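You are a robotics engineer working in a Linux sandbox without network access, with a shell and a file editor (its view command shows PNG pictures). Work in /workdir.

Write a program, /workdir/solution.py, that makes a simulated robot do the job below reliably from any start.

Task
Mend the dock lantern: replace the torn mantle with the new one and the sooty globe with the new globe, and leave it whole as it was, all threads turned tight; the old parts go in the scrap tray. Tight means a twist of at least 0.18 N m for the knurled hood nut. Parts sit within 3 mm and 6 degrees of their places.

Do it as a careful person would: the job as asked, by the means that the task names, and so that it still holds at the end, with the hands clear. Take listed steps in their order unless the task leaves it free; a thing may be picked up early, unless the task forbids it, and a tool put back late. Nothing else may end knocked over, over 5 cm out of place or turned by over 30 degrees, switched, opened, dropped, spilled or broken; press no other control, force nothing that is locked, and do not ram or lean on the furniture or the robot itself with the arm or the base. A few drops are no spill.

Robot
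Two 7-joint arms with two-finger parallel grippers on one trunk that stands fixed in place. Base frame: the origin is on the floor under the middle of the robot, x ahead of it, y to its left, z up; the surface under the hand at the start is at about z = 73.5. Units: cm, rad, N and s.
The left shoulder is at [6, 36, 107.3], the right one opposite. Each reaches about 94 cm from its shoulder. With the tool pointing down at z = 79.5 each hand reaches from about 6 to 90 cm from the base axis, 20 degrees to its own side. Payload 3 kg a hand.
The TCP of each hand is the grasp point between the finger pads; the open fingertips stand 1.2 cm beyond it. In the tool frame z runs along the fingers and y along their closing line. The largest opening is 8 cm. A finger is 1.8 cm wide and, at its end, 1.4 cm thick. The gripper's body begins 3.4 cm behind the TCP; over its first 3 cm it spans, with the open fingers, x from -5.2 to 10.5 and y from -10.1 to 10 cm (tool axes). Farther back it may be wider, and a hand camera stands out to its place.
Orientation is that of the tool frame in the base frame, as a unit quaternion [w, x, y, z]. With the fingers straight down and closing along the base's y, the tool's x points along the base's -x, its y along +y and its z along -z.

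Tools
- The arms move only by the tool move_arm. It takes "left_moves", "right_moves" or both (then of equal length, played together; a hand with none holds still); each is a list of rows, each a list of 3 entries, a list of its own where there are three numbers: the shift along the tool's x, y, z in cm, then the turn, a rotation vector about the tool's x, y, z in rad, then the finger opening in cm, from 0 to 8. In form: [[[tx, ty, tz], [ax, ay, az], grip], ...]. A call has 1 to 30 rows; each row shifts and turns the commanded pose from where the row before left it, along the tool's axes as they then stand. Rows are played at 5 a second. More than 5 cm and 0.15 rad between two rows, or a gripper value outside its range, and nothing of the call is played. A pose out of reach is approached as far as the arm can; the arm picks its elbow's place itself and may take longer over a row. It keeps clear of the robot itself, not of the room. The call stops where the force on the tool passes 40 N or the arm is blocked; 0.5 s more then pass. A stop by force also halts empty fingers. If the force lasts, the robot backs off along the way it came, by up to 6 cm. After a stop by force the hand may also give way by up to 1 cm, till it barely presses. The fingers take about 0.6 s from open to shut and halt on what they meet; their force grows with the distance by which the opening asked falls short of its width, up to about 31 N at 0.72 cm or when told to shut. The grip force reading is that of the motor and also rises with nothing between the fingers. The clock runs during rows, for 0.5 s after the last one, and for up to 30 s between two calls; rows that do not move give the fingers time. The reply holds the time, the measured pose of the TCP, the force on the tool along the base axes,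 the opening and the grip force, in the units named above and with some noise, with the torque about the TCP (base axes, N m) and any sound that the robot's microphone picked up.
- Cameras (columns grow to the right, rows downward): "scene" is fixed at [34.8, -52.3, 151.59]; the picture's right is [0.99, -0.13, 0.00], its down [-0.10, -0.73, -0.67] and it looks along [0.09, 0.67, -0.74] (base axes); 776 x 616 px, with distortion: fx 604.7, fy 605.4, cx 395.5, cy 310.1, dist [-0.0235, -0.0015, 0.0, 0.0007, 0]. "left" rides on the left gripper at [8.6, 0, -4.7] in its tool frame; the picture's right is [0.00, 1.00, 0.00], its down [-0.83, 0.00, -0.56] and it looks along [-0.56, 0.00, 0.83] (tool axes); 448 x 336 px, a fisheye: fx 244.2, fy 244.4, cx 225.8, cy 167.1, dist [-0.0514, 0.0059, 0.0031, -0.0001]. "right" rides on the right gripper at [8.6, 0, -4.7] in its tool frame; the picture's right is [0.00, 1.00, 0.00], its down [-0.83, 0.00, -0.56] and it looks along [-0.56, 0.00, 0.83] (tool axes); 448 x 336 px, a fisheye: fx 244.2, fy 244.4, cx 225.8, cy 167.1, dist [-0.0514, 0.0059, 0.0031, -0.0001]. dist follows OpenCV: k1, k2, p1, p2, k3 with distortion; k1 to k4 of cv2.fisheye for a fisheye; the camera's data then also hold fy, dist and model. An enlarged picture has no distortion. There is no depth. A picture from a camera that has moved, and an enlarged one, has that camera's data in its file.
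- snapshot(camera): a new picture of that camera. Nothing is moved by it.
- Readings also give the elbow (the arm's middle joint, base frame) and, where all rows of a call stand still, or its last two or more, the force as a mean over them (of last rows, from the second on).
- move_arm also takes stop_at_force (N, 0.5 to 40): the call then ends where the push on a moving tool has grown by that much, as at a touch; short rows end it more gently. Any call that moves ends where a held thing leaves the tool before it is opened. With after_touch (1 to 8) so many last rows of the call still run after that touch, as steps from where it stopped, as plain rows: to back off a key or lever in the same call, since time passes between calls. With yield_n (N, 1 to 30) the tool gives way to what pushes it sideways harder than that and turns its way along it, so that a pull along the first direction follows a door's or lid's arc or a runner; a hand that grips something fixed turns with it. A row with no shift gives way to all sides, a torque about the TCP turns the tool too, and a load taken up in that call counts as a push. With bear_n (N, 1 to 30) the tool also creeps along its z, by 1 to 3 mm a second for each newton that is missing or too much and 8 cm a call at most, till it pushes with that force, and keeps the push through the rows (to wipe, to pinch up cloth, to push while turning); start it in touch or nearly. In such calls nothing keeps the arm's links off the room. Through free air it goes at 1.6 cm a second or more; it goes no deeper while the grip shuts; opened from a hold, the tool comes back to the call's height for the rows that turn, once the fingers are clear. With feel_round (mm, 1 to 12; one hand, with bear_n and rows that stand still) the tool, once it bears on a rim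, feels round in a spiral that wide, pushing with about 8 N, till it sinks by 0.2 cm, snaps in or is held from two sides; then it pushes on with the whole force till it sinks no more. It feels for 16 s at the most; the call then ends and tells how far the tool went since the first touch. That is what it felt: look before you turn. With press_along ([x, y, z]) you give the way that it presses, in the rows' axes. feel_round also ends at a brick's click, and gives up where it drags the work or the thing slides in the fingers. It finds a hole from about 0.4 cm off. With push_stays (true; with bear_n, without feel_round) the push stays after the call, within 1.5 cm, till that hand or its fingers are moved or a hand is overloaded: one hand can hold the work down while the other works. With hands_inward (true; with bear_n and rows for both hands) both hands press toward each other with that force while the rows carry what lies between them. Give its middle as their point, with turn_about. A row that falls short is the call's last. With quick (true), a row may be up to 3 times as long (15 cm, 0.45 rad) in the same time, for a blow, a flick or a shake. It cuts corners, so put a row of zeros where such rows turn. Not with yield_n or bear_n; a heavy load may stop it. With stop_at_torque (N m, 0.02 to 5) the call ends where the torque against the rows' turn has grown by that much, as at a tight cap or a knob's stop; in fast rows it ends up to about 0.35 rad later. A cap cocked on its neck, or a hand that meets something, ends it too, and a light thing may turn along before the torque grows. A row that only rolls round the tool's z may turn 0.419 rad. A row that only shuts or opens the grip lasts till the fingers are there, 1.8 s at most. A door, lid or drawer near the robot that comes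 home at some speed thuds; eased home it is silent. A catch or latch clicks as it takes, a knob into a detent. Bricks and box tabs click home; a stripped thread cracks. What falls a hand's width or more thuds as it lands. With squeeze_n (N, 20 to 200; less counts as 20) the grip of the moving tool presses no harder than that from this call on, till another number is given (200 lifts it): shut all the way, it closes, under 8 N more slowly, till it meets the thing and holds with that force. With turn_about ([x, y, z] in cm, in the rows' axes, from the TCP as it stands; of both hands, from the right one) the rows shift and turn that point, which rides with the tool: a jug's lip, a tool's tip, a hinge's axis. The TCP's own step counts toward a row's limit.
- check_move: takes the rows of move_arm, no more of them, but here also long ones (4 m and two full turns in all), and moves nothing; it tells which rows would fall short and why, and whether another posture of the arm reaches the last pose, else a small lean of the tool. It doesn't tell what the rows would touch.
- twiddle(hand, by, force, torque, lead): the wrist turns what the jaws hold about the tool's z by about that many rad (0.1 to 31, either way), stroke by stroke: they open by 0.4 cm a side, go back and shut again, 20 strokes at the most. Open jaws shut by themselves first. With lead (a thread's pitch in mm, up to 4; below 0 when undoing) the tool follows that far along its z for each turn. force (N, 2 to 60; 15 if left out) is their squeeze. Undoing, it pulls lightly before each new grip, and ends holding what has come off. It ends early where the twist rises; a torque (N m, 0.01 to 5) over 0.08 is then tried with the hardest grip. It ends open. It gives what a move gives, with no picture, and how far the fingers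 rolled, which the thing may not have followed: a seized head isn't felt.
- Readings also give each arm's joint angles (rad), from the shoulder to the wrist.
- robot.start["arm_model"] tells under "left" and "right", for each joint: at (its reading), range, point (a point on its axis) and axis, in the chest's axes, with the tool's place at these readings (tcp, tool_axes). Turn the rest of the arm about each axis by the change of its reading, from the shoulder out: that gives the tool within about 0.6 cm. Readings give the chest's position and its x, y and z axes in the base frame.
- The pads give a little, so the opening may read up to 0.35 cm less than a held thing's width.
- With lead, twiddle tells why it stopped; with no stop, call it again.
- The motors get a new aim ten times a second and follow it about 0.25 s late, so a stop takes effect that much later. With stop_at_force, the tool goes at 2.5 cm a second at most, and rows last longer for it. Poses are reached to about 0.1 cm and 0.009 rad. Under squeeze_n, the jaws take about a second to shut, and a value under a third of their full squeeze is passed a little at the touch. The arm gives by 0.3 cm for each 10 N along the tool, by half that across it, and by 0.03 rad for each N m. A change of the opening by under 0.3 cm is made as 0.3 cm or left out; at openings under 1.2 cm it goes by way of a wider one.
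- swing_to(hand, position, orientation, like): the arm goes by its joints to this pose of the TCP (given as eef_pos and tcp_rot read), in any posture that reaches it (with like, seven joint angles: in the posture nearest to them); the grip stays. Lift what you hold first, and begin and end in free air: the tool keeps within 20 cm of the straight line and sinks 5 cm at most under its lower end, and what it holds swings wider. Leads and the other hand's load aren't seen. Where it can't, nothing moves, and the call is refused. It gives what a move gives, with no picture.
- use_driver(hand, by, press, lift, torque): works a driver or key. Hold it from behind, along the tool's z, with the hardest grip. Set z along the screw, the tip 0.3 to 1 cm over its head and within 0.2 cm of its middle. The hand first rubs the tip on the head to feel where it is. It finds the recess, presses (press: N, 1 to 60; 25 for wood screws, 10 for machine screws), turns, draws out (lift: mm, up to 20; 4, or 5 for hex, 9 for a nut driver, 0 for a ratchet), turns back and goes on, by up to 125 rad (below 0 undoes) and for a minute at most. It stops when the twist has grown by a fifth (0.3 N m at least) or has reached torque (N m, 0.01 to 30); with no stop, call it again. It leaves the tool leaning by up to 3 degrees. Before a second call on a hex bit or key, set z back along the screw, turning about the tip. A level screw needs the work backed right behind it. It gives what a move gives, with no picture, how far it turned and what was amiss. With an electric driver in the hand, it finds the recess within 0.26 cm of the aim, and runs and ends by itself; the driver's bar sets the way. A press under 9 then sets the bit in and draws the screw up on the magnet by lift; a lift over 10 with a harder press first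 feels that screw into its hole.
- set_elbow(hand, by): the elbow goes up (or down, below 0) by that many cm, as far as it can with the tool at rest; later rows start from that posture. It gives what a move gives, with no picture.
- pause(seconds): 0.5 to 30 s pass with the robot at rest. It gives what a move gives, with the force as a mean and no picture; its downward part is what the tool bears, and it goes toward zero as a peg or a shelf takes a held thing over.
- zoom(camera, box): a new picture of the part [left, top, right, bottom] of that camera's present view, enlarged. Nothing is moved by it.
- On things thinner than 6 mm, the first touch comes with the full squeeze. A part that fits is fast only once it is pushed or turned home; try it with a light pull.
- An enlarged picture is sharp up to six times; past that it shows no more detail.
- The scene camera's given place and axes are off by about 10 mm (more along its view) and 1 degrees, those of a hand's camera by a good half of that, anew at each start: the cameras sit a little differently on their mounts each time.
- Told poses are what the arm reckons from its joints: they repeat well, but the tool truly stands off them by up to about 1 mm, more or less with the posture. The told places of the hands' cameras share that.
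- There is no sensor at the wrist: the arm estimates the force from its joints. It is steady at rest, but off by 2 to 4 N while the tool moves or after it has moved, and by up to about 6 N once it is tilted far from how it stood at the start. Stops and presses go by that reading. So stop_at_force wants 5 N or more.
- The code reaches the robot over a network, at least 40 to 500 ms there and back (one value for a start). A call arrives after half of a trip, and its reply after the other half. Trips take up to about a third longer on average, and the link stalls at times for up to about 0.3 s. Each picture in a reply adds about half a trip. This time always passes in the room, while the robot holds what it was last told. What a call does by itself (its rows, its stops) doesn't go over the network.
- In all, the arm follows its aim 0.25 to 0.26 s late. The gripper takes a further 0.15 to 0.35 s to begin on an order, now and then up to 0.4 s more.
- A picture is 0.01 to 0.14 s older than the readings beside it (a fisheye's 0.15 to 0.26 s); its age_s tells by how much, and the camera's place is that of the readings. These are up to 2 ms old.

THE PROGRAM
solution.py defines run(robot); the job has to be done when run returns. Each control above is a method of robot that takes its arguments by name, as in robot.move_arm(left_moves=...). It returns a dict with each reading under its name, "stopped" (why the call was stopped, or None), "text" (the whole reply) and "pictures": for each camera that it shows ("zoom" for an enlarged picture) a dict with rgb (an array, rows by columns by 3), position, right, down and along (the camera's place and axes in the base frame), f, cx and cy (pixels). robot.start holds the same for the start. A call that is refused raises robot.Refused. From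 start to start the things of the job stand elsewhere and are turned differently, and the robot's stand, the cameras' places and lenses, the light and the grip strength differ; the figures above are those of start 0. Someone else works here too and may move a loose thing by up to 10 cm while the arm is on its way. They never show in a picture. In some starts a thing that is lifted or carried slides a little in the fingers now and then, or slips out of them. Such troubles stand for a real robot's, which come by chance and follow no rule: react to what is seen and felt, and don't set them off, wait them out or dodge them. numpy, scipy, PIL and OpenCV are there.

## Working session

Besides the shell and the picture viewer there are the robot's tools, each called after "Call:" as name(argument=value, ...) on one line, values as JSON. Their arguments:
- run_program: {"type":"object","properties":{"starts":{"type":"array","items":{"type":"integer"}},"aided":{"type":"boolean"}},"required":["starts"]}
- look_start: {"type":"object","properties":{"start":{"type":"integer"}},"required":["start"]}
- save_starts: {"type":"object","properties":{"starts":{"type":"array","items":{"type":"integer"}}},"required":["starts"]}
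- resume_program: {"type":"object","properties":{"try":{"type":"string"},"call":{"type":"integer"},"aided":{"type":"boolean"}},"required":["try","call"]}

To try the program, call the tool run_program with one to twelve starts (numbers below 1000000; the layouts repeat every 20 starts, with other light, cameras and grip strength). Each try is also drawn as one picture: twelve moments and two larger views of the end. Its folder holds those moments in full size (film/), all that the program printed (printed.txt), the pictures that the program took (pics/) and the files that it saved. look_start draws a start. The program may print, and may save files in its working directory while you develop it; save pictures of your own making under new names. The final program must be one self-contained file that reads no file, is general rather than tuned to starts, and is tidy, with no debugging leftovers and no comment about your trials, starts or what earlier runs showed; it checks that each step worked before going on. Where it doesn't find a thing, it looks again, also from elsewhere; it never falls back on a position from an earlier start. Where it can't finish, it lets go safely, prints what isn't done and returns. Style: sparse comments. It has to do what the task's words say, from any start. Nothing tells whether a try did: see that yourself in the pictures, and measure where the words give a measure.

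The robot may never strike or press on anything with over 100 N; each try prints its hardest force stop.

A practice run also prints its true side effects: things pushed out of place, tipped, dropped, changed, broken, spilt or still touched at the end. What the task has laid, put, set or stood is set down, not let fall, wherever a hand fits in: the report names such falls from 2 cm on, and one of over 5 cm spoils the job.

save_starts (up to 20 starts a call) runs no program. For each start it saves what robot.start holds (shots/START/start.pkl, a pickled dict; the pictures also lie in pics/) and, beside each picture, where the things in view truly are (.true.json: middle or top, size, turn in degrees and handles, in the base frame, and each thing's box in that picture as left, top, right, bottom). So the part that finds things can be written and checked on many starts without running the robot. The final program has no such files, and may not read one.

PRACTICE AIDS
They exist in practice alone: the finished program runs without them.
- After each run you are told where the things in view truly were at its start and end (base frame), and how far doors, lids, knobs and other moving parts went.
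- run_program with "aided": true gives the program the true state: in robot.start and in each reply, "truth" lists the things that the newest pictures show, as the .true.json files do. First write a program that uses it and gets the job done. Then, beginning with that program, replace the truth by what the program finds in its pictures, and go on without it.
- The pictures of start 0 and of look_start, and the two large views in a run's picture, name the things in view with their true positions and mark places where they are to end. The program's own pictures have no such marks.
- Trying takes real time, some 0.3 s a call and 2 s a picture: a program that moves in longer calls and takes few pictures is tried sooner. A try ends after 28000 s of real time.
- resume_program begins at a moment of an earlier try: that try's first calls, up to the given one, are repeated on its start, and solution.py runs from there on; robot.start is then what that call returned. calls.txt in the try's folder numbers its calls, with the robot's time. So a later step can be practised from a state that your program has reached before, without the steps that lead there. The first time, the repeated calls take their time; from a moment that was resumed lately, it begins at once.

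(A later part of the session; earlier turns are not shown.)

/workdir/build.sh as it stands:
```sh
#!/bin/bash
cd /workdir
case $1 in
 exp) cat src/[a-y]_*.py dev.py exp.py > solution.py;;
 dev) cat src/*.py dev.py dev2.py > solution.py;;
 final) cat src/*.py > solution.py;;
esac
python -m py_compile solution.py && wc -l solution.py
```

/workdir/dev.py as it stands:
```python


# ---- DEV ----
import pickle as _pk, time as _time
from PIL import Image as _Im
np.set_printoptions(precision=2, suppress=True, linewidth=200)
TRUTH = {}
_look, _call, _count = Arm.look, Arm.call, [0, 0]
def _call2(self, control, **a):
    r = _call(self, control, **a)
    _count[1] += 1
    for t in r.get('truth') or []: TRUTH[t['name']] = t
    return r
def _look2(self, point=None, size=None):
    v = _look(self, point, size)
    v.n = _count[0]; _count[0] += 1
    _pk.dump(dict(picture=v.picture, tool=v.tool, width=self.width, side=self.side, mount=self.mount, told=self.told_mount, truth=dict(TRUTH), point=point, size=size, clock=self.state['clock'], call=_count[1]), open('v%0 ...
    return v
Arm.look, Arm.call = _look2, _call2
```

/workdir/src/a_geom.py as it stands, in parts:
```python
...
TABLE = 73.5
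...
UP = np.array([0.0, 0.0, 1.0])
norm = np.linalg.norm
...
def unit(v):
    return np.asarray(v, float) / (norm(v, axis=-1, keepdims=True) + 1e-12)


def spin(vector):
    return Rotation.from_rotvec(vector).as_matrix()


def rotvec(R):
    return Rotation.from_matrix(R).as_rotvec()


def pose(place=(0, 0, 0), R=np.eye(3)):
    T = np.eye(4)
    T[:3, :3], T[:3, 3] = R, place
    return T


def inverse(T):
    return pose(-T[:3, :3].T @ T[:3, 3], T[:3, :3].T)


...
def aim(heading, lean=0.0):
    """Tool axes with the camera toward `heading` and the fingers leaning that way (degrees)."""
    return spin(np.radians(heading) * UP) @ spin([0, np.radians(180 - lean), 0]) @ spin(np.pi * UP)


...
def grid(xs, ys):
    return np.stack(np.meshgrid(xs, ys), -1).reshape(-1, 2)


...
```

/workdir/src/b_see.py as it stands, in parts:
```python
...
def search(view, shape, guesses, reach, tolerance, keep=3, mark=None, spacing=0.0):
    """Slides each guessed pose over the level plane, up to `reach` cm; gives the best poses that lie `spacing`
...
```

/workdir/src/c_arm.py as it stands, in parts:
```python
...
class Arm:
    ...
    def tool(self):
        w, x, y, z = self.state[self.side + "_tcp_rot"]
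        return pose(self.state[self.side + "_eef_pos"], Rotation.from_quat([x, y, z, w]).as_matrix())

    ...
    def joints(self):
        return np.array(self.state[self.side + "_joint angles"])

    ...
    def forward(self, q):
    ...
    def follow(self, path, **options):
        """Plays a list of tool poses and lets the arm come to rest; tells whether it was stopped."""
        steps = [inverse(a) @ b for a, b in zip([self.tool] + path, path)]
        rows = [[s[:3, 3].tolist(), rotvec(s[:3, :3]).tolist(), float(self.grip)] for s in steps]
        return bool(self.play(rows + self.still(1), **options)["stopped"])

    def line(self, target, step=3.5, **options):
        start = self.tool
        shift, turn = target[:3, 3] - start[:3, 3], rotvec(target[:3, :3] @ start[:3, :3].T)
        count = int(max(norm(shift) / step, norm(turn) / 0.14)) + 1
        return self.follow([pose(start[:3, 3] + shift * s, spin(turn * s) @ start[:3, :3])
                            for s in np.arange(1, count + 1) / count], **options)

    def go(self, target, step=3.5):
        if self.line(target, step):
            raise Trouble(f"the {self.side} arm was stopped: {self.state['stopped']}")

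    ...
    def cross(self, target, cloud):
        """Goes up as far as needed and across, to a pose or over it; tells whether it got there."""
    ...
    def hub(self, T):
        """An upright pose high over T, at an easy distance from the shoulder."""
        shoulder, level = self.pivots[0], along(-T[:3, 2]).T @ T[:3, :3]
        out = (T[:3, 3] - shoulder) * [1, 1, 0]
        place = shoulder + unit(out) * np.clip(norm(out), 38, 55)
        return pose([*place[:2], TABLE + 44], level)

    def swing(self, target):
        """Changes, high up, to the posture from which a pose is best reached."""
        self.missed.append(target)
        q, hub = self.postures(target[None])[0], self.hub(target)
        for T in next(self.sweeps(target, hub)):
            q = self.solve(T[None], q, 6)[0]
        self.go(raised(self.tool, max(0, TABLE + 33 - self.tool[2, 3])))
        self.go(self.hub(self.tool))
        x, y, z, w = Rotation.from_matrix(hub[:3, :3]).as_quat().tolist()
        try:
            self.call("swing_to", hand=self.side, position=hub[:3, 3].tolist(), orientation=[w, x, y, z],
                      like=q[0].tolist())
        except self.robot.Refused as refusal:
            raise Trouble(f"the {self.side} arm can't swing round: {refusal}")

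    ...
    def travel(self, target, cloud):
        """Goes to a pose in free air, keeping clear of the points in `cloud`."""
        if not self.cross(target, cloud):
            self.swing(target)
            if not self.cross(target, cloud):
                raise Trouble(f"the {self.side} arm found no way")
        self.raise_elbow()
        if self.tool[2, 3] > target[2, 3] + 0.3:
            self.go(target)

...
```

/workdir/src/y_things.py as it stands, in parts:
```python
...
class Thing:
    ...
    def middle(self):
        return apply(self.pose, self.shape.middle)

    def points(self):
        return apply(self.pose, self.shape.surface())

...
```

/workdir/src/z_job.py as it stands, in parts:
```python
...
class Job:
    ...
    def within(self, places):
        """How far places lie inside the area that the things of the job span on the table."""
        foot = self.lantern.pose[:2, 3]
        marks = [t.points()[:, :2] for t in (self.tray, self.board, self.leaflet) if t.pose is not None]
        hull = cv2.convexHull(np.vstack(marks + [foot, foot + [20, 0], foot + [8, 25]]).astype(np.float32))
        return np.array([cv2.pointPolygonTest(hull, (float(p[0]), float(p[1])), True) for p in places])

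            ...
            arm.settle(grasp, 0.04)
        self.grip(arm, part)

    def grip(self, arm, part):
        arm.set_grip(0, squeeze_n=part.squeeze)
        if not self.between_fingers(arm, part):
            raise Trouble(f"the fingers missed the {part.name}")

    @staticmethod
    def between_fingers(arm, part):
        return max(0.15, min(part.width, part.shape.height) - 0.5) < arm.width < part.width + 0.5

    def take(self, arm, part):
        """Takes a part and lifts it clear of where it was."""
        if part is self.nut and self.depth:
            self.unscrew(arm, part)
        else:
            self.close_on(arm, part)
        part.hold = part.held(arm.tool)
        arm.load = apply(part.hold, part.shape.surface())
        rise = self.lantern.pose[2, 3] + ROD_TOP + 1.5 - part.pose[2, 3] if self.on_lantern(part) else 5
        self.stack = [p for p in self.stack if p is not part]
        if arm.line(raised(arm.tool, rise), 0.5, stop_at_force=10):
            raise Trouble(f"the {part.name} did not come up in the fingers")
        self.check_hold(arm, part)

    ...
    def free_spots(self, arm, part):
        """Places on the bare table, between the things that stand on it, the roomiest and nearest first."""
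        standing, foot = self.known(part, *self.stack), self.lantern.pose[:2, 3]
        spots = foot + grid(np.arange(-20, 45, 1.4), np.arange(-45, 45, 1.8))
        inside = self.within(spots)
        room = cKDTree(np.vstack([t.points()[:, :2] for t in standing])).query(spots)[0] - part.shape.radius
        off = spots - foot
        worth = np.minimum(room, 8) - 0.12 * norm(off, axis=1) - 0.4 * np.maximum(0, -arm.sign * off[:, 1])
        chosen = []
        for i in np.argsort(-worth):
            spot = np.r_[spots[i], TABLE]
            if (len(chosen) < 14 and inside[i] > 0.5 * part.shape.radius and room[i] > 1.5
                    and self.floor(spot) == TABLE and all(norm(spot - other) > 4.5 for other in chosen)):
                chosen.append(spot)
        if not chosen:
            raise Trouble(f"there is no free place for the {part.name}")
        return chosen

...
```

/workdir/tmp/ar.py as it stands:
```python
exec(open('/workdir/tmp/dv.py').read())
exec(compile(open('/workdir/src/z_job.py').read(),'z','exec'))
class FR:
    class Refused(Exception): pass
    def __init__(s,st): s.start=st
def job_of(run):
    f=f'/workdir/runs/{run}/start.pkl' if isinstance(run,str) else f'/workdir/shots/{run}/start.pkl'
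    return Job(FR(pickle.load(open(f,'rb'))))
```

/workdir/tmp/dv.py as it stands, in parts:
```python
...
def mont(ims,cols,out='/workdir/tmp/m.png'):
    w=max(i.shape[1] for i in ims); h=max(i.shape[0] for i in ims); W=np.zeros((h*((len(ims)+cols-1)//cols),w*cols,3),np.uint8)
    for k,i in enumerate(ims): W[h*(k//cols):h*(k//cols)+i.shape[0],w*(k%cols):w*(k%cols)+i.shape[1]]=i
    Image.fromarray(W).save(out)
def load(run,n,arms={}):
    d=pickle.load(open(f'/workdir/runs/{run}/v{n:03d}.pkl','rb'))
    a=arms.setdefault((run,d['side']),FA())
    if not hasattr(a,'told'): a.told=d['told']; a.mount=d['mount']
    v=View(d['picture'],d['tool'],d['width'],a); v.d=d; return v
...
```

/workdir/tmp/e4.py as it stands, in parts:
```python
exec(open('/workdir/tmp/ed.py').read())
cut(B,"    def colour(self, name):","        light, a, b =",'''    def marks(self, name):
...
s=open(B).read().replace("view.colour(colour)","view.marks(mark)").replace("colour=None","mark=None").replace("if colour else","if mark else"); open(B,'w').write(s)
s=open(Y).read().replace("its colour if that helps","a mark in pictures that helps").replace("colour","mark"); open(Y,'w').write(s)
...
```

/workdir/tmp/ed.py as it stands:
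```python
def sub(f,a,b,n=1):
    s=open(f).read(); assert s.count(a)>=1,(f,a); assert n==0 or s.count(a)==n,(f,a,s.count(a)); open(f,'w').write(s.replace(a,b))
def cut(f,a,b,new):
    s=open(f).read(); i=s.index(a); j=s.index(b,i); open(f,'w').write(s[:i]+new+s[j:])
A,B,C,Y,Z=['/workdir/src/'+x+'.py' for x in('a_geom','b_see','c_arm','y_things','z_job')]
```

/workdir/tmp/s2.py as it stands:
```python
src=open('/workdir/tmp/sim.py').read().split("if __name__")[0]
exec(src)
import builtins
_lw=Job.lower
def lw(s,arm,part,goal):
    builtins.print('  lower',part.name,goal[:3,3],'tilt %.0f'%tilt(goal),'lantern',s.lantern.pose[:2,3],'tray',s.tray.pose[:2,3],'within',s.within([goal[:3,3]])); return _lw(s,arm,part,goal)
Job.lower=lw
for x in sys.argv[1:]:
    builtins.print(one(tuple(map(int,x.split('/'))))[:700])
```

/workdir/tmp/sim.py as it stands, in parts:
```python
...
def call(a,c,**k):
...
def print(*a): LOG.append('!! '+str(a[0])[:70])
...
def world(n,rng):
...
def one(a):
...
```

```bash
cd /workdir && cat > tmp/e1.py <<'EOF'
exec(open('tmp/ed.py').read())
sub(Z,'''        hull = cv2.convexHull(np.vstack(marks + [foot, foot + [20, 0], foot + [8, 25]]).astype(np.float32))
''','''        marks += [foot, foot + [8, 25], self.tray.middle[:2] + [26, 0]]
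        hull = cv2.convexHull(np.vstack(marks).astype(np.float32))
''')
cut(C,'''        steps = [inverse(a) @ b for a, b in zip([self.tool] + path, path)]''','''        return bool(self.play''','''        path = self.between(self.tool, path[0], 4.5) + path[1:]
        steps = [inverse(a) @ b for a, b in zip([self.tool] + path, path)]
        rows = [[s[:3, 3].tolist(), rotvec(s[:3, :3]).tolist(), float(self.grip)] for s in steps]
''')
cut(C,'''    def line(self, target''','''    def go(self''','''    @staticmethod
    def between(start, end, step):
        shift, turn = end[:3, 3] - start[:3, 3], rotvec(end[:3, :3] @ start[:3, :3].T)
        count = int(max(norm(shift) / step, norm(turn) / 0.14)) + 1
        return [pose(start[:3, 3] + shift * s, spin(turn * s) @ start[:3, :3]) for s in np.arange(1, count + 1) / count]

    def line(self, target, step=3.5, **options):
        return self.follow(self.between(self.tool, target, step), **options)

''')
EOF
python tmp/e1.py; export OMP_NUM_THREADS=1 OPENBLAS_NUM_THREADS=1
cat > tmp/h1.py <<'EOF'
src=open('/workdir/tmp/sim.py').read().split("if __name__")[0]
exec(src)
ims=[]
for n in range(20):
    j=world(n,np.random.default_rng(0)); p=j.robot.start['pictures']['scene']
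    g=j.lantern.pose[:2,3]+grid(np.arange(-30,70,1.),np.arange(-70,70,1.)); w=j.within(g)
    im=p['rgb'].copy(); R=np.c_[p['right'],p['down'],p['along']]
    for lev,col in((0,(0,255,0)),(-15,(0,255,255))):
        P=(np.c_[g,np.full(len(g),TABLE)][abs(w-lev)<.5]-p['position'])@R
        for u in P[:,:2]/P[:,2:]*p['f']+[p['cx'],p['cy']]: cv2.circle(im,(int(u[0]),int(u[1])),2,col,-1)
    ims.append(cv2.resize(im,(388,308),interpolation=cv2.INTER_AREA))
mont(ims,5)
EOF
python tmp/h1.py; timeout 500 python tmp/sim.py 0 | cut -c1-260
```

```text
0/0 9s: OK
1/0 9s: OK
2/0 9s: OK
3/0 8s: OK
4/0 10s: OK
5/0 9s: OK
6/0 10s: OK
7/0 9s: OK
8/0 12s: swing hood | OK
9/0 9s: OK
10/0 10s: OK
11/0 8s: OK
12/0 11s: OK
13/0 8s: OK
14/0 22s: set hood at 14 | !! Stopped, as the hood could not be moved. Not done: putting the hood ba
15/0 10s: set new mantle at 4 | OK
16/0 8s: OK
17/0 10s: OK
18/0 10s: OK
19/0 8s: OK
```

View /workdir/tmp/m.png

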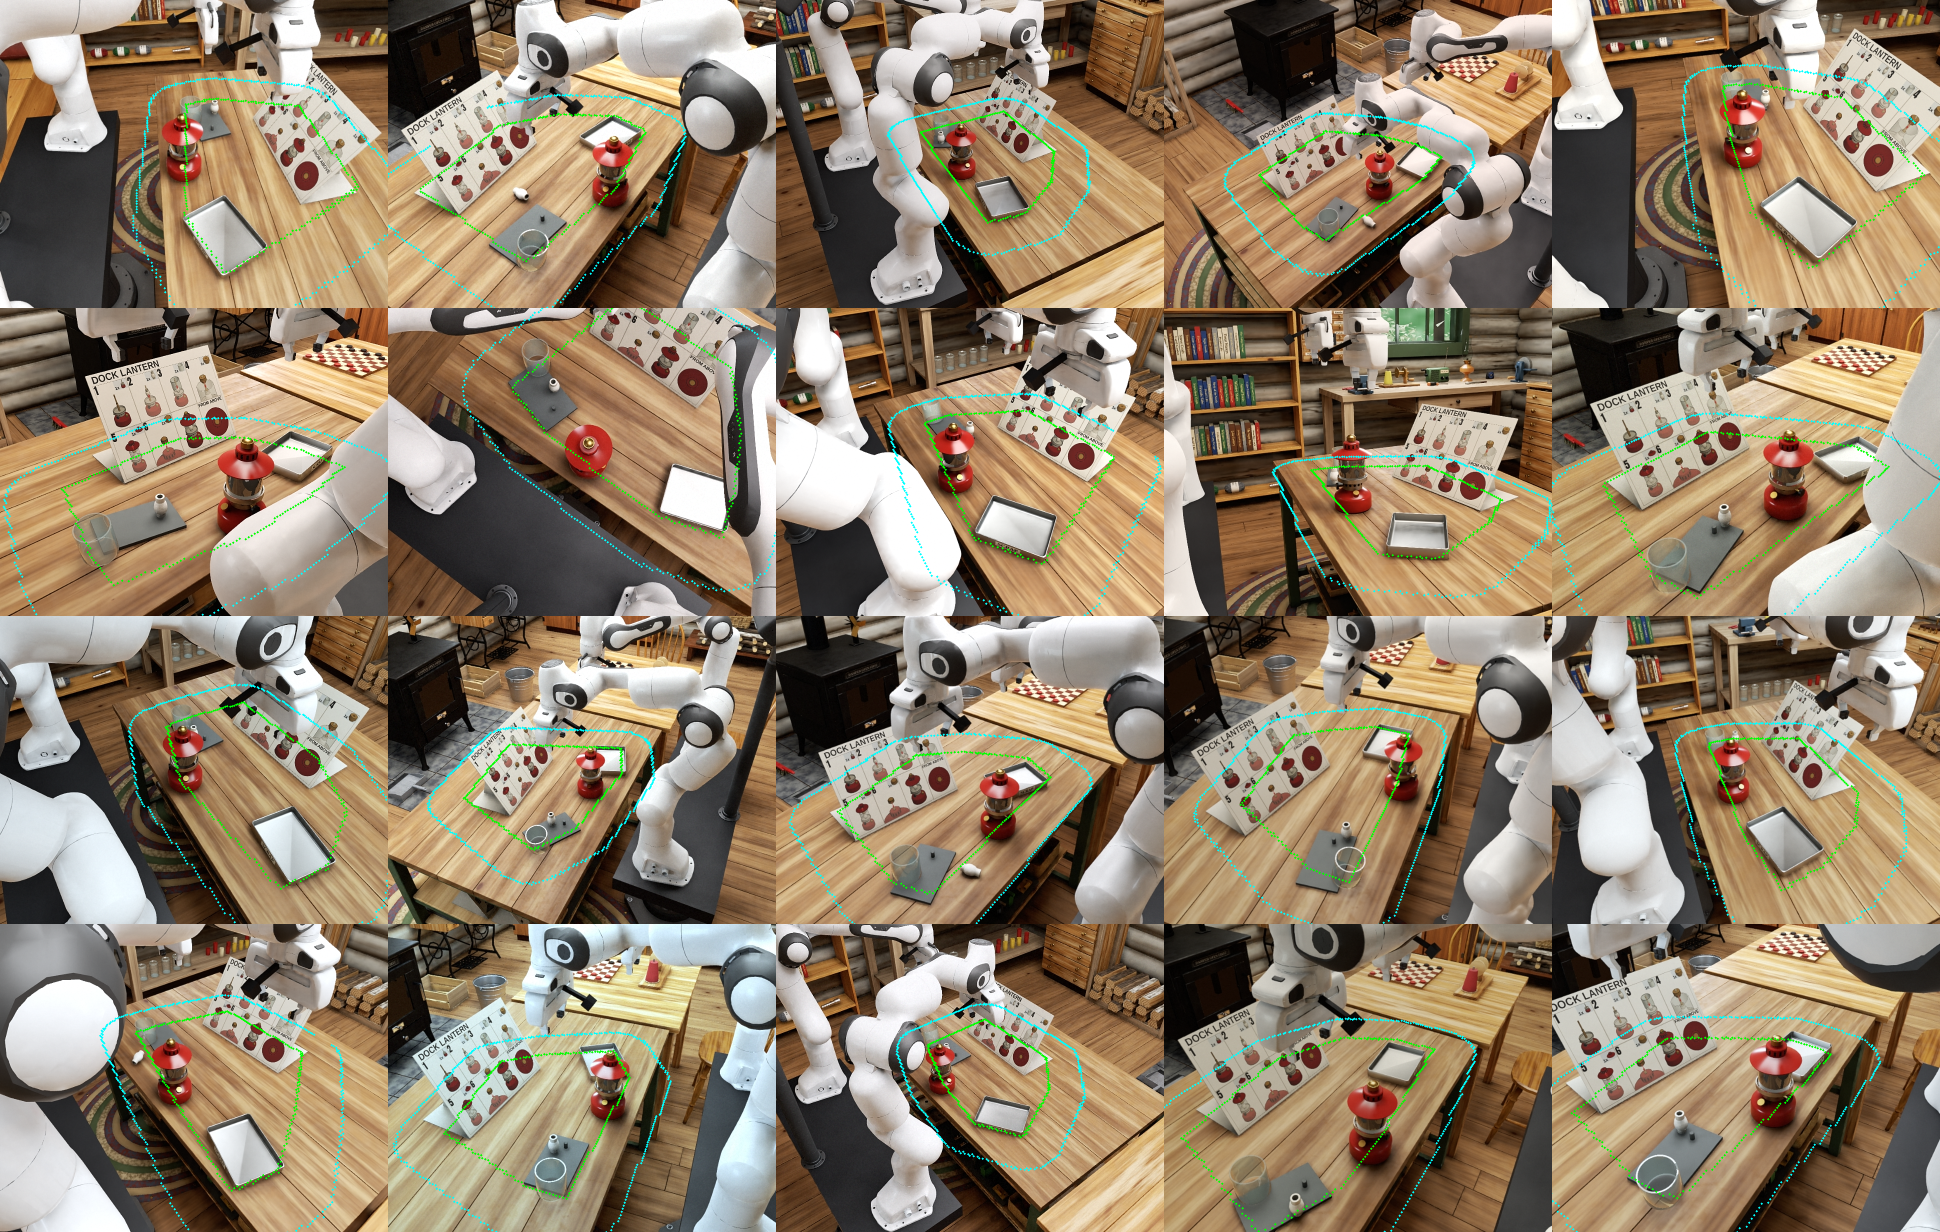

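```bash
cd /workdir && cat > tmp/e1.py <<'EOF'
exec(open('tmp/ed.py').read())
sub(Z,'''        marks += [foot, foot + [8, 25], self.tray.middle[:2] + [26, 0]]
''','''        behind = [25, 0] if self.leaflet.pose is None else self.leaflet.middle[:2] - foot
        marks += [foot, foot + [8, 25], self.tray.middle[:2] + behind]
''')
EOF
python tmp/e1.py; export OMP_NUM_THREADS=1 OPENBLAS_NUM_THREADS=1; python tmp/s2.py 14/0 8/0 | cut -c1-200 | head -24;  timeout 500 python tmp/sim.py 0 | cut -c1-260 | grep -v "s: OK"
```

```text
  lower hood nut [ 61.8 -29.1  73.5] tilt 0 lantern [37.  -5.7] tray [ 44.1 -31.5] within [3.83]
  lower hood [51.74 -8.85 75.  ] tilt 14 lantern [37.  -5.7] tray [ 44.1 -31.5] within [16.1]
  lower burner head [47.8  5.1 73.5] tilt 0 lantern [37.  -5.7] tray [ 44.1 -31.5] within [11.52]
  lower sooty globe [ 43.35 -27.27  73.9 ] tilt 0 lantern [37.  -5.7] tray [ 44.1 -31.5] within [7.5]
  lower torn mantle [ 44.85 -35.73  73.9 ] tilt 0 lantern [37.  -5.7] tray [ 44.1 -31.5] within [5.7]
  lower hood [52.  -9.3 73.5] tilt 0 lantern [37.  -5.7] tray [ 44.1 -31.5] within [16.38]
  lower hood [52.  -9.3 73.5] tilt 0 lantern [37.  -5.7] tray [ 44.1 -31.5] within [16.38]
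  lower hood [52.  -9.3 73.5] tilt 0 lantern [37.  -5.7] tray [ 44.1 -31.5] within [16.38]
  lower hood [52.  -9.3 73.5] tilt 0 lantern [37.  -5.7] tray [ 44.1 -31.5] within [16.38]
  lower hood [52.  -9.3 73.5] tilt 0 lantern [37.  -5.7] tray [ 44.1 -31.5] within [16.38]
  lower hood [52.  -9.3 73.5] tilt 0 lantern [37.  -5.7] tray [ 44.1 -31.5] within [16.38]
  lower hood [52.  -9.3 73.5] tilt 0 lantern [37.  -5.7] tray [ 44.1 -31.5] within [16.38]
  lower hood [52.  -9.3 73.5] tilt 0 lantern [37.  -5.7] tray [ 44.1 -31.5] within [16.38]
  lower hood [52.  -9.3 73.5] tilt 0 lantern [37.  -5.7] tray [ 44.1 -31.5] within [16.38]
  lower hood [52.  -9.3 73.5] tilt 0 lantern [37.  -5.7] tray [ 44.1 -31.5] within [16.38]
  lower hood [52.  -9.3 73.5] tilt 0 lantern [37.  -5.7] tray [ 44.1 -31.5] within [16.38]
  lower hood [52.  -9.3 73.5] tilt 0 lantern [37.  -5.7] tray [ 44.1 -31.5] within [16.38]
  lower hood [52.  -9.3 73.5] tilt 0 lantern [37.  -5.7] tray [ 44.1 -31.5] within [16.38]
  lower hood [52.  -9.3 73.5] tilt 0 lantern [37.  -5.7] tray [ 44.1 -31.5] within [16.38]
14/0 21s: set hood at 14 | !! Stopped, as the hood could not be moved. Not done: putting the hood ba
  lower hood nut [78.8 -9.3 73.5] tilt 0 lantern [56.8  5.1] tray [ 64.9 -22.1] within [16.46]
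  lower hood [77.4 -0.3 73.5] tilt 0 lantern [56.8  5.1] tray [ 64.9 -22.1] within [23.02]
  lower burner head [ 55.  -14.7  73.5] tilt 0 lantern [56.8  5.1] tray [ 64.9 -22.1] within [1.15]
  lower sooty globe [ 67.05 -18.38  73.9 ] tilt 0 lantern [56.8  5.1] tray [ 64.9 -22.1] within [13.33]
8/0 12s: swing hood | SHORT 1.5 hood q [ 0.43  0.96  0.09  0.7  -0.07  1.48 -1.78] | OK
14/0 21s: set hood at 14 | !! Stopped, as the hood could not be moved. Not done: putting the hood ba
15/0 10s: set new mantle at 4 | OK
```

```bash
cd /workdir && cat > tmp/s3.py <<'EOF'
src=open('/workdir/tmp/sim.py').read().split("if __name__")[0]
exec(src)
import builtins
_fs=Job.free_spots
def fs(s,arm,part):
    r=_fs(s,arm,part)
    if part is s.hood: builtins.print('spots',np.array(r)[:,:2].tolist().__repr__()[:600],'leaf',s.leaflet.pose[:2,3],s.leaflet.pose[:2,0],s.leaflet.middle); raise SystemExit
    return r
Job.free_spots=fs
one((14,0))
EOF
python tmp/s3.py; python - <<'EOF'
import pickle
T=pickle.load(open('/workdir/tmp/truth.pkl','rb'))
for n in range(20):
    t=T[n]; print(n,t['dock lantern']['centre'][:2],t.get('lantern leaflet',{}).get('centre'),t.get('lantern leaflet',{}).get('yaw'),t['dock scrap']['top'][:2])
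EOF
```

```text
spots [[51.999999999999964, -9.300000000000065], [51.999999999999964, -3.900000000000074], [50.599999999999966, 1.4999999999999174], [47.79999999999997, 5.099999999999912]] leaf [70.3  1.8] [ 0.03 -1.  ] [68.15  1.72 86.75]
0 [40.2, 14.7] [81.4, 17.6, 86.8] -84.0 [48.5, -11.6]
1 [49.7, 0.0] None None [64.4, -26.8]
2 [41.0, 4.5] [75.7, 18.9, 86.8] -88.0 [46.3, -18.8]
3 [54.0, 11.5] None None [52.9, -14.8]
4 [49.6, 4.2] [88.4, 3.9, 86.8] -82.0 [60.3, -22.0]
5 [39.1, 12.2] None None [49.4, -19.7]
6 [30.6, 3.0] [73.6, 5.1, 86.8] -93.0 [39.5, -29.9]
7 [31.2, -4.3] [74.1, -4.7, 86.8] -79.0 [36.9, -30.2]
8 [56.8, 5.1] None None [64.9, -22.1]
9 [42.7, 1.1] [79.3, 5.9, 86.8] -92.0 [39.3, -29.2]
10 [39.5, -2.4] None None [53.9, -39.2]
11 [42.5, 9.6] None None [42.1, -12.9]
12 [52.0, 9.2] None None [61.0, -15.6]
13 [41.7, -10.2] None None [53.9, -33.1]
14 [37.0, -5.7] [70.3, 1.8, 86.8] -88.0 [44.1, -31.5]
15 [45.8, 1.0] [89.2, 8.1, 86.8] -85.0 [49.0, -30.0]
16 [46.8, -0.9] None None [56.3, -25.4]
17 [44.6, 3.7] None None [53.3, -27.3]
18 [51.9, 17.9] None None [62.8, -20.4]
19 [45.4, -6.7] None None [50.6, -31.6]
```

```bash
cd /workdir && cat > tmp/e1.py <<'EOF'
exec(open('tmp/ed.py').read())
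sub(Z,'''        behind = [25, 0] if self.leaflet.pose is None else self.leaflet.middle[:2] - foot
        marks += [foot, foot + [8, 25], self.tray.middle[:2] + behind]
''','''        marks += [foot, foot + [8, 25], self.tray.points()[:, :2] + [28, 0]]
''')
sub(Z,'''"""How far places lie inside the area that the things of the job span on the table."""''','''"""How far places lie inside the area that the things of the job span, with the table behind the tray."""''')
sub(Z,'np.arange(-20, 45, 1.4), np.arange(-45, 45, 1.8)','np.arange(-20, 50, 1.5), np.arange(-50, 45, 1.5)')
EOF
python tmp/e1.py; export OMP_NUM_THREADS=1 OPENBLAS_NUM_THREADS=1; python tmp/h1.py; python tmp/s2.py 14/0 8/0 | cut -c1-200 | head -14;  timeout 500 python tmp/sim.py 0 | cut -c1-260 | grep -v "s: OK"
```

```text
  lower hood nut [ 60.5 -28.7  73.5] tilt 0 lantern [37.  -5.7] tray [ 44.1 -31.5] within [13.95]
  lower hood [ 75.5 -33.2  73.5] tilt 0 lantern [37.  -5.7] tray [ 44.1 -31.5] within [5.54]
  lower burner head [ 62.  -39.2  73.5] tilt 0 lantern [37.  -5.7] tray [ 44.1 -31.5] within [3.45]
  lower sooty globe [ 43.35 -27.27  73.9 ] tilt 0 lantern [37.  -5.7] tray [ 44.1 -31.5] within [7.5]
  lower torn mantle [ 44.85 -35.73  73.9 ] tilt 0 lantern [37.  -5.7] tray [ 44.1 -31.5] within [6.92]
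14/0 8s: OK
  lower hood nut [ 81.8 -26.9  73.5] tilt 0 lantern [56.8  5.1] tray [ 64.9 -22.1] within [7.61]
  lower hood [75.8 -5.9 73.5] tilt 0 lantern [56.8  5.1] tray [ 64.9 -22.1] within [21.62]
  lower burner head [ 54.8 -11.9  73.5] tilt 0 lantern [56.8  5.1] tray [ 64.9 -22.1] within [0.85]
  lower sooty globe [ 67.05 -18.38  73.9 ] tilt 0 lantern [56.8  5.1] tray [ 64.9 -22.1] within [13.33]
  lower torn mantle [ 62.75 -25.82  73.9 ] tilt 0 lantern [56.8  5.1] tray [ 64.9 -22.1] within [5.7]
8/0 11s: SHORT 21.5 burner head q [-2.46 -0.48  2.86  2.44  1.12 -0.51  2.08] | SHORT 34.0 burner head q [-2.86 -0.39  2.86  0.76  2.86 -0.58 -0.45] | swing burner head | OK
8/0 12s: SHORT 21.5 burner head q [-2.46 -0.48  2.86  2.44  1.12 -0.51  2.08] | SHORT 34.0 burner head q [-2.86 -0.39  2.86  0.76  2.86 -0.58 -0.45] | swing burner head | OK
15/0 11s: set new mantle at 4 | OK
```

View /workdir/tmp/m.png

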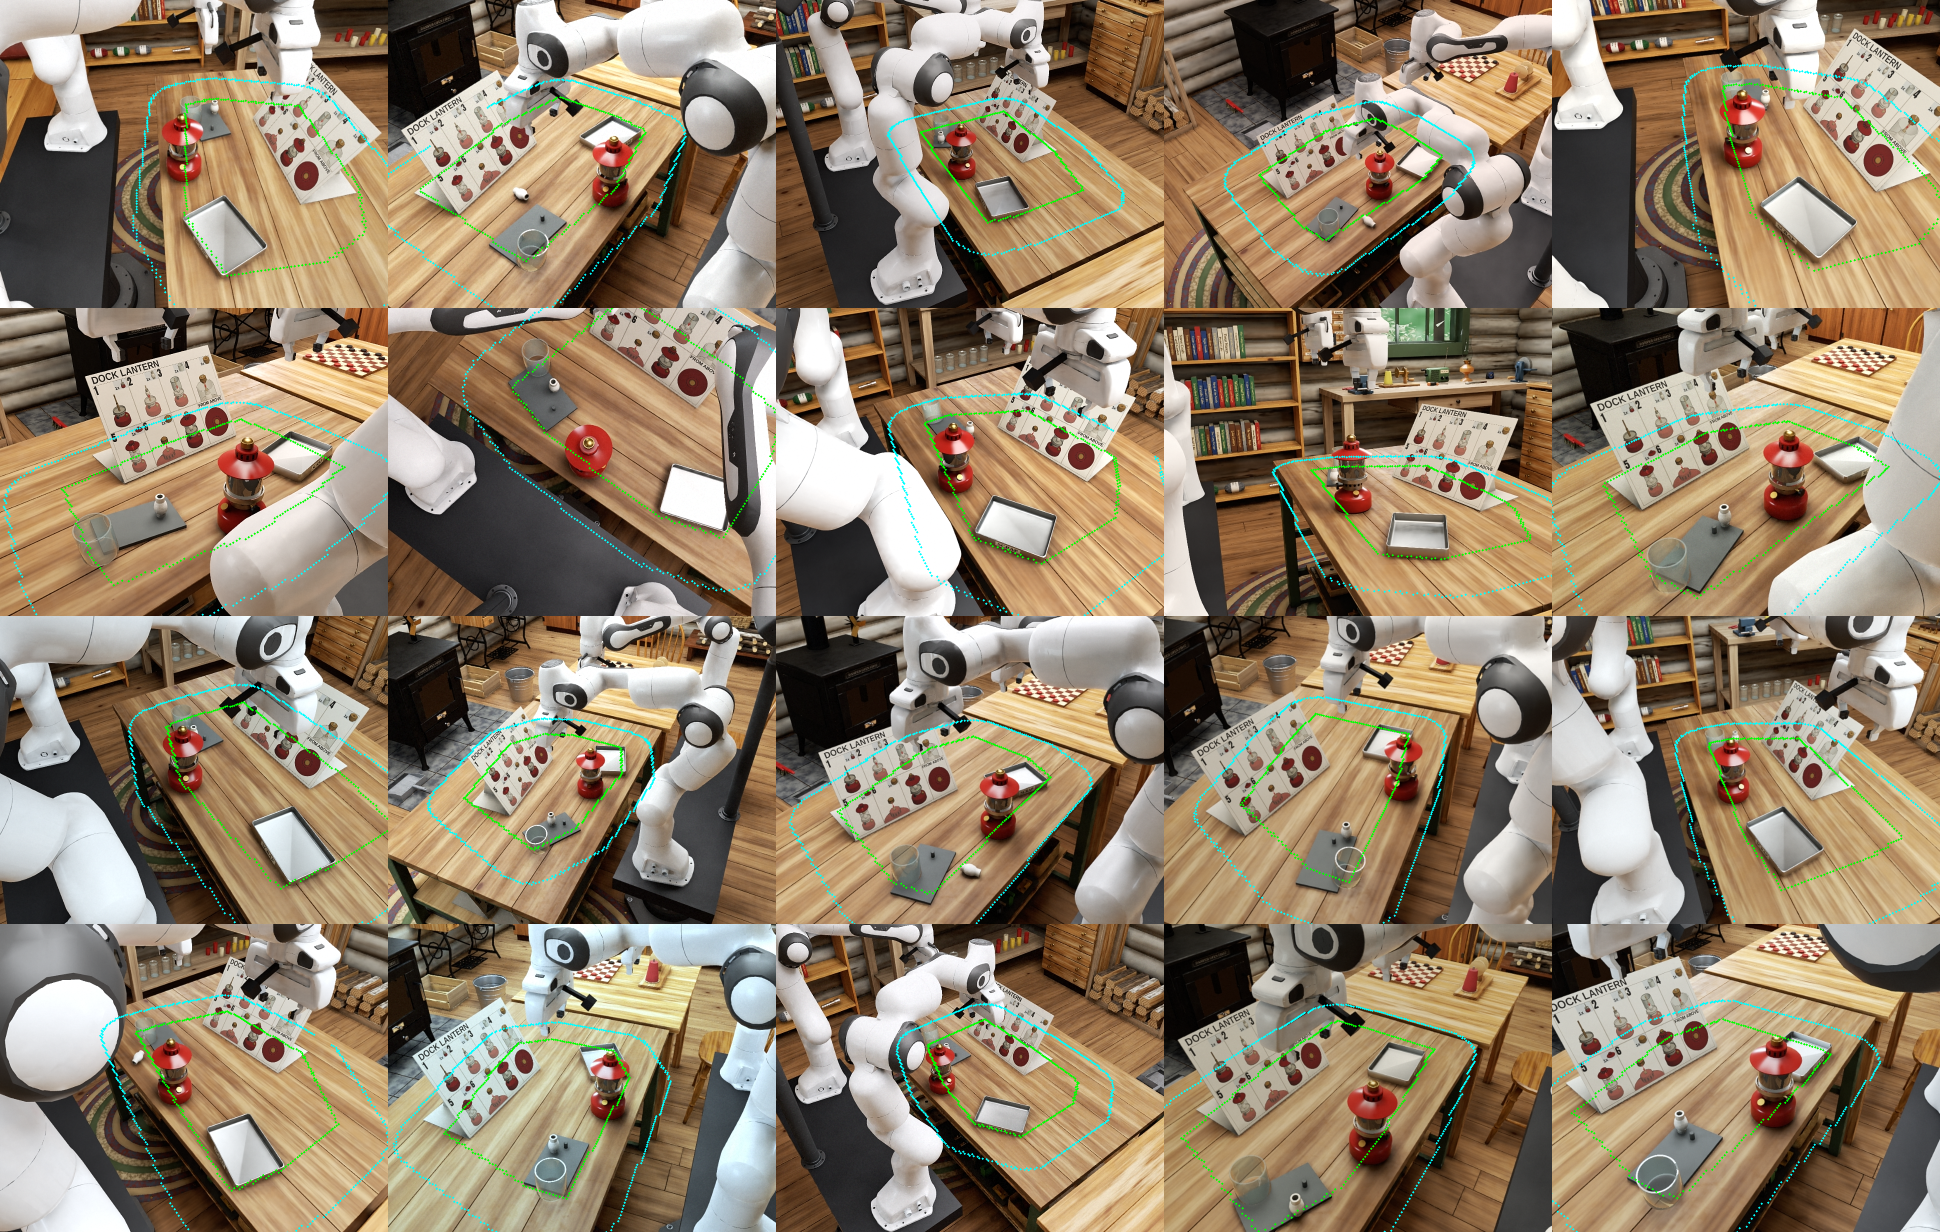

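```bash
cd /workdir && for r in runs/01[5-8]_* runs/026_*; do echo -n "$(basename $r): "; grep -E "closed|let go" $r/log.txt | python3 -c "
import sys,re
o=[]
for l in sys.stdin:
    m=re.search(r'\[([-\d. ]+)\]$',l.strip())
    if m:
        q=list(map(float,m[1].split())); o.append('%.1f'%q[2] if abs(q[2])>1.2 else '.')
print(' '.join(o))"; done; grep -E "closed|let go|swing|blocked" runs/026_start10/log.txt | tail -22 | cut -c1-230; python - <<'EOF'
import pickle
s=pickle.load(open('/workdir/runs/018_start0/start.pkl','rb')); print(s['arm_model']['right']['range'],s['arm_model']['left']['range'])
EOF
```

```text
015_start0: 
015_start3: 
015_start4: 
015_start7: 
016_start4: 
017_start0: . 2.5 2.2 2.5 2.6 2.3 2.1 2.1 2.2 2.1 . . . . 2.5 2.3 2.1 2.0 2.5 2.3
017_start1: . . . . . . . . . .
017_start12: 
017_start3: . . . . . . . . . . . . . 2.1 2.3 2.1 1.9 2.0 1.8 . . . . . .
017_start5: . . . . . . . . . . . . . . . . . . . . . . .
017_start7: . . . . . . . . . . . . . . . . . . .
018_start0: . . . . . . . . . . . . . . . . . . .
018_start1: . . . . . . . . . . . . . . . . . . . . . . .
018_start12: . . . . . . . . . . . . . . . . . . . . .
018_start15: . . . . . . . . . . . . . . . . . . . . .
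018_start6: . . . . . . . . . . . . . . . . . . .
018_start9: . . . . . . . . . . . . . . . . . . .
026_start10: . . . . . . . . . . . . . . . . . . . . . . . . . . . 2.2 2.1 2.2 2.1 .
026_start2: . . 1.3 1.8 2.3 2.1 . . . . . . . . . . . . .
026_start4: . . . . . . . . . . . . . . . . . . . . .
026_start8: . . . . . . . . . . . . . . . . . . . . . . . . . . . . . . . . . . . . . . . . .
 620.3 #356 v60  let go new globe [39.62 -2.37 87.19] tilt 0.2 ERR [ 0.02  0.03 -0.01] (true tilt 0) hd 90 lean 45 [ 0.81  0.46  0.28  1.9  -0.45  1.54 -0.28]
 645.6 #372 v63  closed burner head 3.14 29.2 hd 110 lean 40 [0.42 0.74 0.05 1.9  1.08 0.76 0.77]
 664.1 #381 v63  let go burner head [49.97 -2.24 87.05] tilt 70.2 ERR [ 1.57 -1.24 12.45] (true tilt 0) hd -40 lean 30 [ 0.17  0.44  0.36  2.05  0.43  0.92 -2.24]
 708.6 #405 v67  closed burner head 3.14 28.9 hd -150 lean 46 [ 0.39  1.02  0.35  1.39 -0.16  1.57  0.26]
 730.5 #419 v70  let go burner head [39.56 -2.37 90.28] tilt 0.4 ERR [-0.04  0.03 -0.02] (true tilt 0) hd -150 lean 46 [ 0.31  0.52  0.47  1.84 -0.02  1.61  0.29]
 753.7 #436 v73  closed hood 4.65 28.8 hd -110 lean 0 [ 0.17  0.45  0.2   2.44 -0.32  0.28 -0.56]
 776.7 #452 v76  let go hood [39.6  -2.35 92.51] tilt 0.2 ERR [-0.    0.05  0.01] (true tilt 0) hd -130 lean 0 [ 0.2  -0.02  0.58  2.47  0.01  0.68 -0.1 ]
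 844.1 #481 v83  closed hood nut 2.71 28.9 hd -160 lean 0 [ 0.26  0.79 -0.01  1.79  0.01  0.56 -0.11]
 857.9 #488 v83  let go hood nut [ 48.67 -13.35  83.31] tilt 30.2 ERR [ 0.77 -0.95  8.71] (true tilt 0) hd -60 lean 30 [-0.56  0.48  0.89  2.39  0.27  0.57 -2.04]
 898.0 #509 v87  closed hood nut 2.67 29.2 hd 160 lean 44 [-1.93 -1.1   2.18  1.87  1.18  1.67 -0.03]
 901.4 #511 v87  let go hood nut [ 47.98 -12.37  78.55] tilt 0.1 ERR [-0.42 -0.07  3.95] (true tilt 0) hd 160 lean 44 [-1.89 -1.03  2.12  1.9   1.13  1.71 -0.01]
 939.3 #532 v91  closed hood nut 2.74 28.9 hd 109 lean 44 [-1.86 -0.96  2.17  2.23  1.71  1.46  0.4 ]
 950.2 #539 v93  let go hood nut [ 45.63 -16.46  74.62] tilt 0.2 ERR [0.03 0.04 0.02] (true tilt 0) hd 100 lean 43 [-1.83 -0.91  2.14  2.4   1.8   1.42  0.38]
 966.9 #548 v95     touch [ 45.82 -16.52  79.14] [0.6, 0.2, 1.1] ): the arm was blocked (forearm on somethi
 986.3 #555 v96     touch [ 45.73 -16.49  78.95] [-0.1, -0.2, 1.5] ): the arm was blocked (forearm on somethi
1007.4 #562 v97     touch [ 45.81 -16.66  79.13] [1.8, -0.7, -0.6] ): the arm was blocked; the commanded pose
1031.6 #570 v98     touch [ 45.77 -17.05  79.47] [0.7, 0.4, 0.3] ): the arm was blocked (forearm on somethi
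1050.7 #577 v99     touch [ 45.82 -16.34  78.91] [1.7, -0.2, -0.7] ): the arm was blocked (forearm on somethi
1071.2 #584 v100     touch [ 45.8  -16.46  78.94] [2.3, 0.2, -0.1] ): the arm was blocked (forearm on somethi
1092.5 #592 v101     touch [ 46.06 -16.39  79.3 ] [2.9, -1.8, 2.2] ): the arm was blocked (forearm on somethi
1118.5 #600 v102     touch [ 45.46 -17.    79.14] [1.9, 1.6, -0.5] ): the arm was blocked (forearm on somethi
1151.8 #618 v104  closed hood nut 2.71 28.9 hd 50 lean 0 [-0.44  0.64  0.71  2.43 -1.14  0.44 -2.74]
[[-2.86234, 2.86234], [-1.72788, 1.72788], [-2.86234, 2.86234], [0.10472, 3.03687], [-2.86234, 2.86234], [-0.57596, 3.12414], [-3.64774, 2.07694]] [[-2.86234, 2.86234], [-1.72788, 1.72788], [-2.86234, 2.86234], [0.10472, 3.03687], [-2.86234, 2.86234], [-0.57596, 3.12414], [-3.64774, 2.07694]]grep: runs/015_start0/log.txt: No such file or directory
grep: runs/015_start3/log.txt: No such file or directory
grep: runs/015_start4/log.txt: No such file or directory
grep: runs/015_start7/log.txt: No such file or directory
grep: runs/016_start4/log.txt: No such file or directory
```

```bash
cd /workdir && grep -h swing runs/01[78]_*/log.txt runs/026*/log.txt | cut -c1-150 | head -5; cat > tmp/e1.py <<'EOF'
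exec(open('tmp/ed.py').read())
sub(C,'''        self.missed.append(target)
        q, hub''','''        q, hub''')
sub(C,'np.clip(norm(out), 38, 55)','np.clip(norm(out), 52, 58)')
sub(C,'''        if not self.cross(target, cloud):
            self.swing(target)
''','''        there = self.cross(target, cloud)
        if not there:
            self.missed.append(target)
        shoulder_flipped = abs(self.joints[2]) > 1.7
        if not there or (shoulder_flipped and not len(self.load)):
            self.swing(target)
''')
EOF
python tmp/e1.py; cat > exp.py <<'EOF'

def run(robot):
    state=dict(robot.start); a=Arm(robot,'right',state); cloud=cKDTree(np.zeros((1,3)))
    def show(t):
        p=a.forward(a.joints[None])[2][0]; s,e,w=p[1],p[3],p[5]; ax=unit(w-s); r=(e-s)-ax*((e-s)@ax); top=unit(UP-ax*ax[2])
        print(t,'%.0f/%.1f'%(np.degrees(np.arctan2(np.cross(top,r)@ax,top@r)),norm(r)*top[2]-r[2]),a.joints,a.tool[:3,3],state['clock'],state.get('stopped'))
    _c=Arm.call
    def c(s,n,**k):
        r=_c(s,n,**k); show('   '+n); return r
    Arm.call=c
    a.go(pose((55,-22,112),aim(180,10))); show('start')
    q=a.joints+[-2.5,0,2.5,0,0,0,0]; q[1]*=-1
    x,y,z,w=Rotation.from_matrix(a.tool[:3,:3]).as_quat().tolist()
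    a.call('swing_to',hand='right',position=a.tool[:3,3].tolist(),orientation=[w,x,y,z],like=q.tolist())
    a.load=np.zeros((1,3))
    a.travel(pose((50,-25,92),aim(140,10)),cloud); show('loaded')
    a.go(pose((50,-25,85),aim(140,10)),.5); show('loaded down')
    a.load=np.zeros((0,3))
    a.travel(pose((45,-22,92),aim(200,10)),cloud); show('empty')
    a.travel(pose((42,-46,115),aim(180)),cloud); show('withdrawn')
EOF
./build.sh exp
```

```text
 343.1 #172 v29     swing_to  [ 45.17   2.63 117.5 ]  None
 840.1 #430 v89     swing_to  [ 21.94  12.65 117.54]  None
1431.2 #663 v179     swing_to  [ 41.47   6.02 117.52]  None
1626.5 #746 v209     swing_to  [ 24.65  15.77 117.55]  None
1845.6 #833 v237     swing_to  [ 34.65  10.98 117.49]  None
882 solution.py
```

Call:
run_program(starts=[0], aided=true)

```text
start 0: the program ran to its end; ended at 29 s after 10 calls; force stops 0; side effects: none; picture: runs/028_start0/film.png
truly, at the start (base frame, cm): dock lantern middle [40.2, 14.7, 84.7], turned -100.0 degrees; new mantle middle [55.0, 41.9, 77.2], turned 49.0 degrees; new globe middle [45.4, 39.6, 78.4], turned 39.0 degrees; lantern hood middle [40.2, 14.6, 92.5], turned -100.0 degrees; knurled hood nut middle [40.2, 14.6, 95.7], turned -100.0 degrees; sooty globe middle [40.2, 14.6, 87.2], turned -100.0 degrees; dock scrap top [48.5, -11.6, 73.9], turned -65.0 degrees; lantern spares board middle [51.3, 38.0, 74.9], turned -78.0 degrees; lantern leaflet middle [81.4, 17.6, 86.8], turned -84.0 degrees
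truly, at the end (base frame, cm): dock lantern middle [40.2, 14.7, 84.7], turned -100.0 degrees; new mantle middle [55.0, 41.9, 77.2], turned 49.0 degrees; new globe middle [45.4, 39.6, 78.4], turned 39.0 degrees; lantern hood middle [40.2, 14.6, 92.5], turned -100.0 degrees; knurled hood nut middle [40.2, 14.6, 95.7], turned -100.0 degrees; sooty globe middle [40.2, 14.6, 87.2], turned -100.0 degrees; dock scrap top [48.5, -11.6, 73.9], turned -65.0 degrees; lantern spares board middle [51.3, 38.0, 74.9], turned -78.0 degrees; lantern leaflet middle [81.4, 17.6, 86.8], turned -84.0 degrees
   move_arm 0/0.0 [ 0.33 -0.05 -0.07  1.97  0.04  1.39  0.25] [ 55.   -22.07 112.  ] 2.0 None
start 0/0.0 [ 0.33 -0.05 -0.07  1.97  0.04  1.39  0.25] [ 55.   -22.07 112.  ] 2.0 None
   swing_to 4/0.0 [-2.02  0.08  2.3   1.97 -0.01  1.38  0.29] [ 54.97 -22.1  111.99] 6.7 None
   move_arm -2/0.0 [-1.94 -0.03  2.15  2.46  0.23  0.79  0.74] [ 50.06 -25.08  92.05] 8.8 None
loaded -2/0.0 [-1.94 -0.03  2.15  2.46  0.23  0.79  0.74] [ 50.06 -25.08  92.05] 8.8 None
   move_arm -13/0.8 [-2.01 -0.3   2.27  2.45  0.6   0.69  0.46] [ 49.94 -25.01  85.02] 12.6 None
loaded down -13/0.8 [-2.01 -0.3   2.27  2.45  0.6   0.69  0.46] [ 49.94 -25.01  85.02] 12.6 None
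   move_arm 4/0.1 [-1.91  0.09  2.24  2.54 -0.1   0.83  0.07] [ 45.02 -22.06  91.99] 15.2 None
   move_arm 18/1.2 [-1.99  0.41  2.4   2.37 -0.27  1.27  0.23] [ 44.96 -22.05 106.52] 17.1 None
   move_arm 11/0.3 [-1.9   0.21  2.32  1.96 -0.15  1.33  0.11] [ 54.95 -18.49 117.55] 19.0 None
   swing_to -0/0.0 [ 0.31 -0.13  0.03  1.96  0.    1.32 -0.  ] [ 54.93 -18.45 117.5 ] 23.7 None
   move_arm -0/0.0 [ 0.3  -0.06  0.04  2.54  0.01  0.83 -0.02] [ 44.99 -21.97  91.98] 26.1 None
empty -0/0.0 [ 0.3  -0.06  0.04  2.54  0.01  0.83 -0.02] [ 44.99 -21.97  91.98] 26.1 None
   move_arm 11/0.4 [ 0.04 -0.61 -0.25  2.43 -0.14  1.31 -0.14] [ 42.06 -45.93 115.12] 29.0 None
withdrawn 11/0.4 [ 0.04 -0.61 -0.25  2.43 -0.14  1.31 -0.14] [ 42.06 -45.93 115.12] 29.0 None
```

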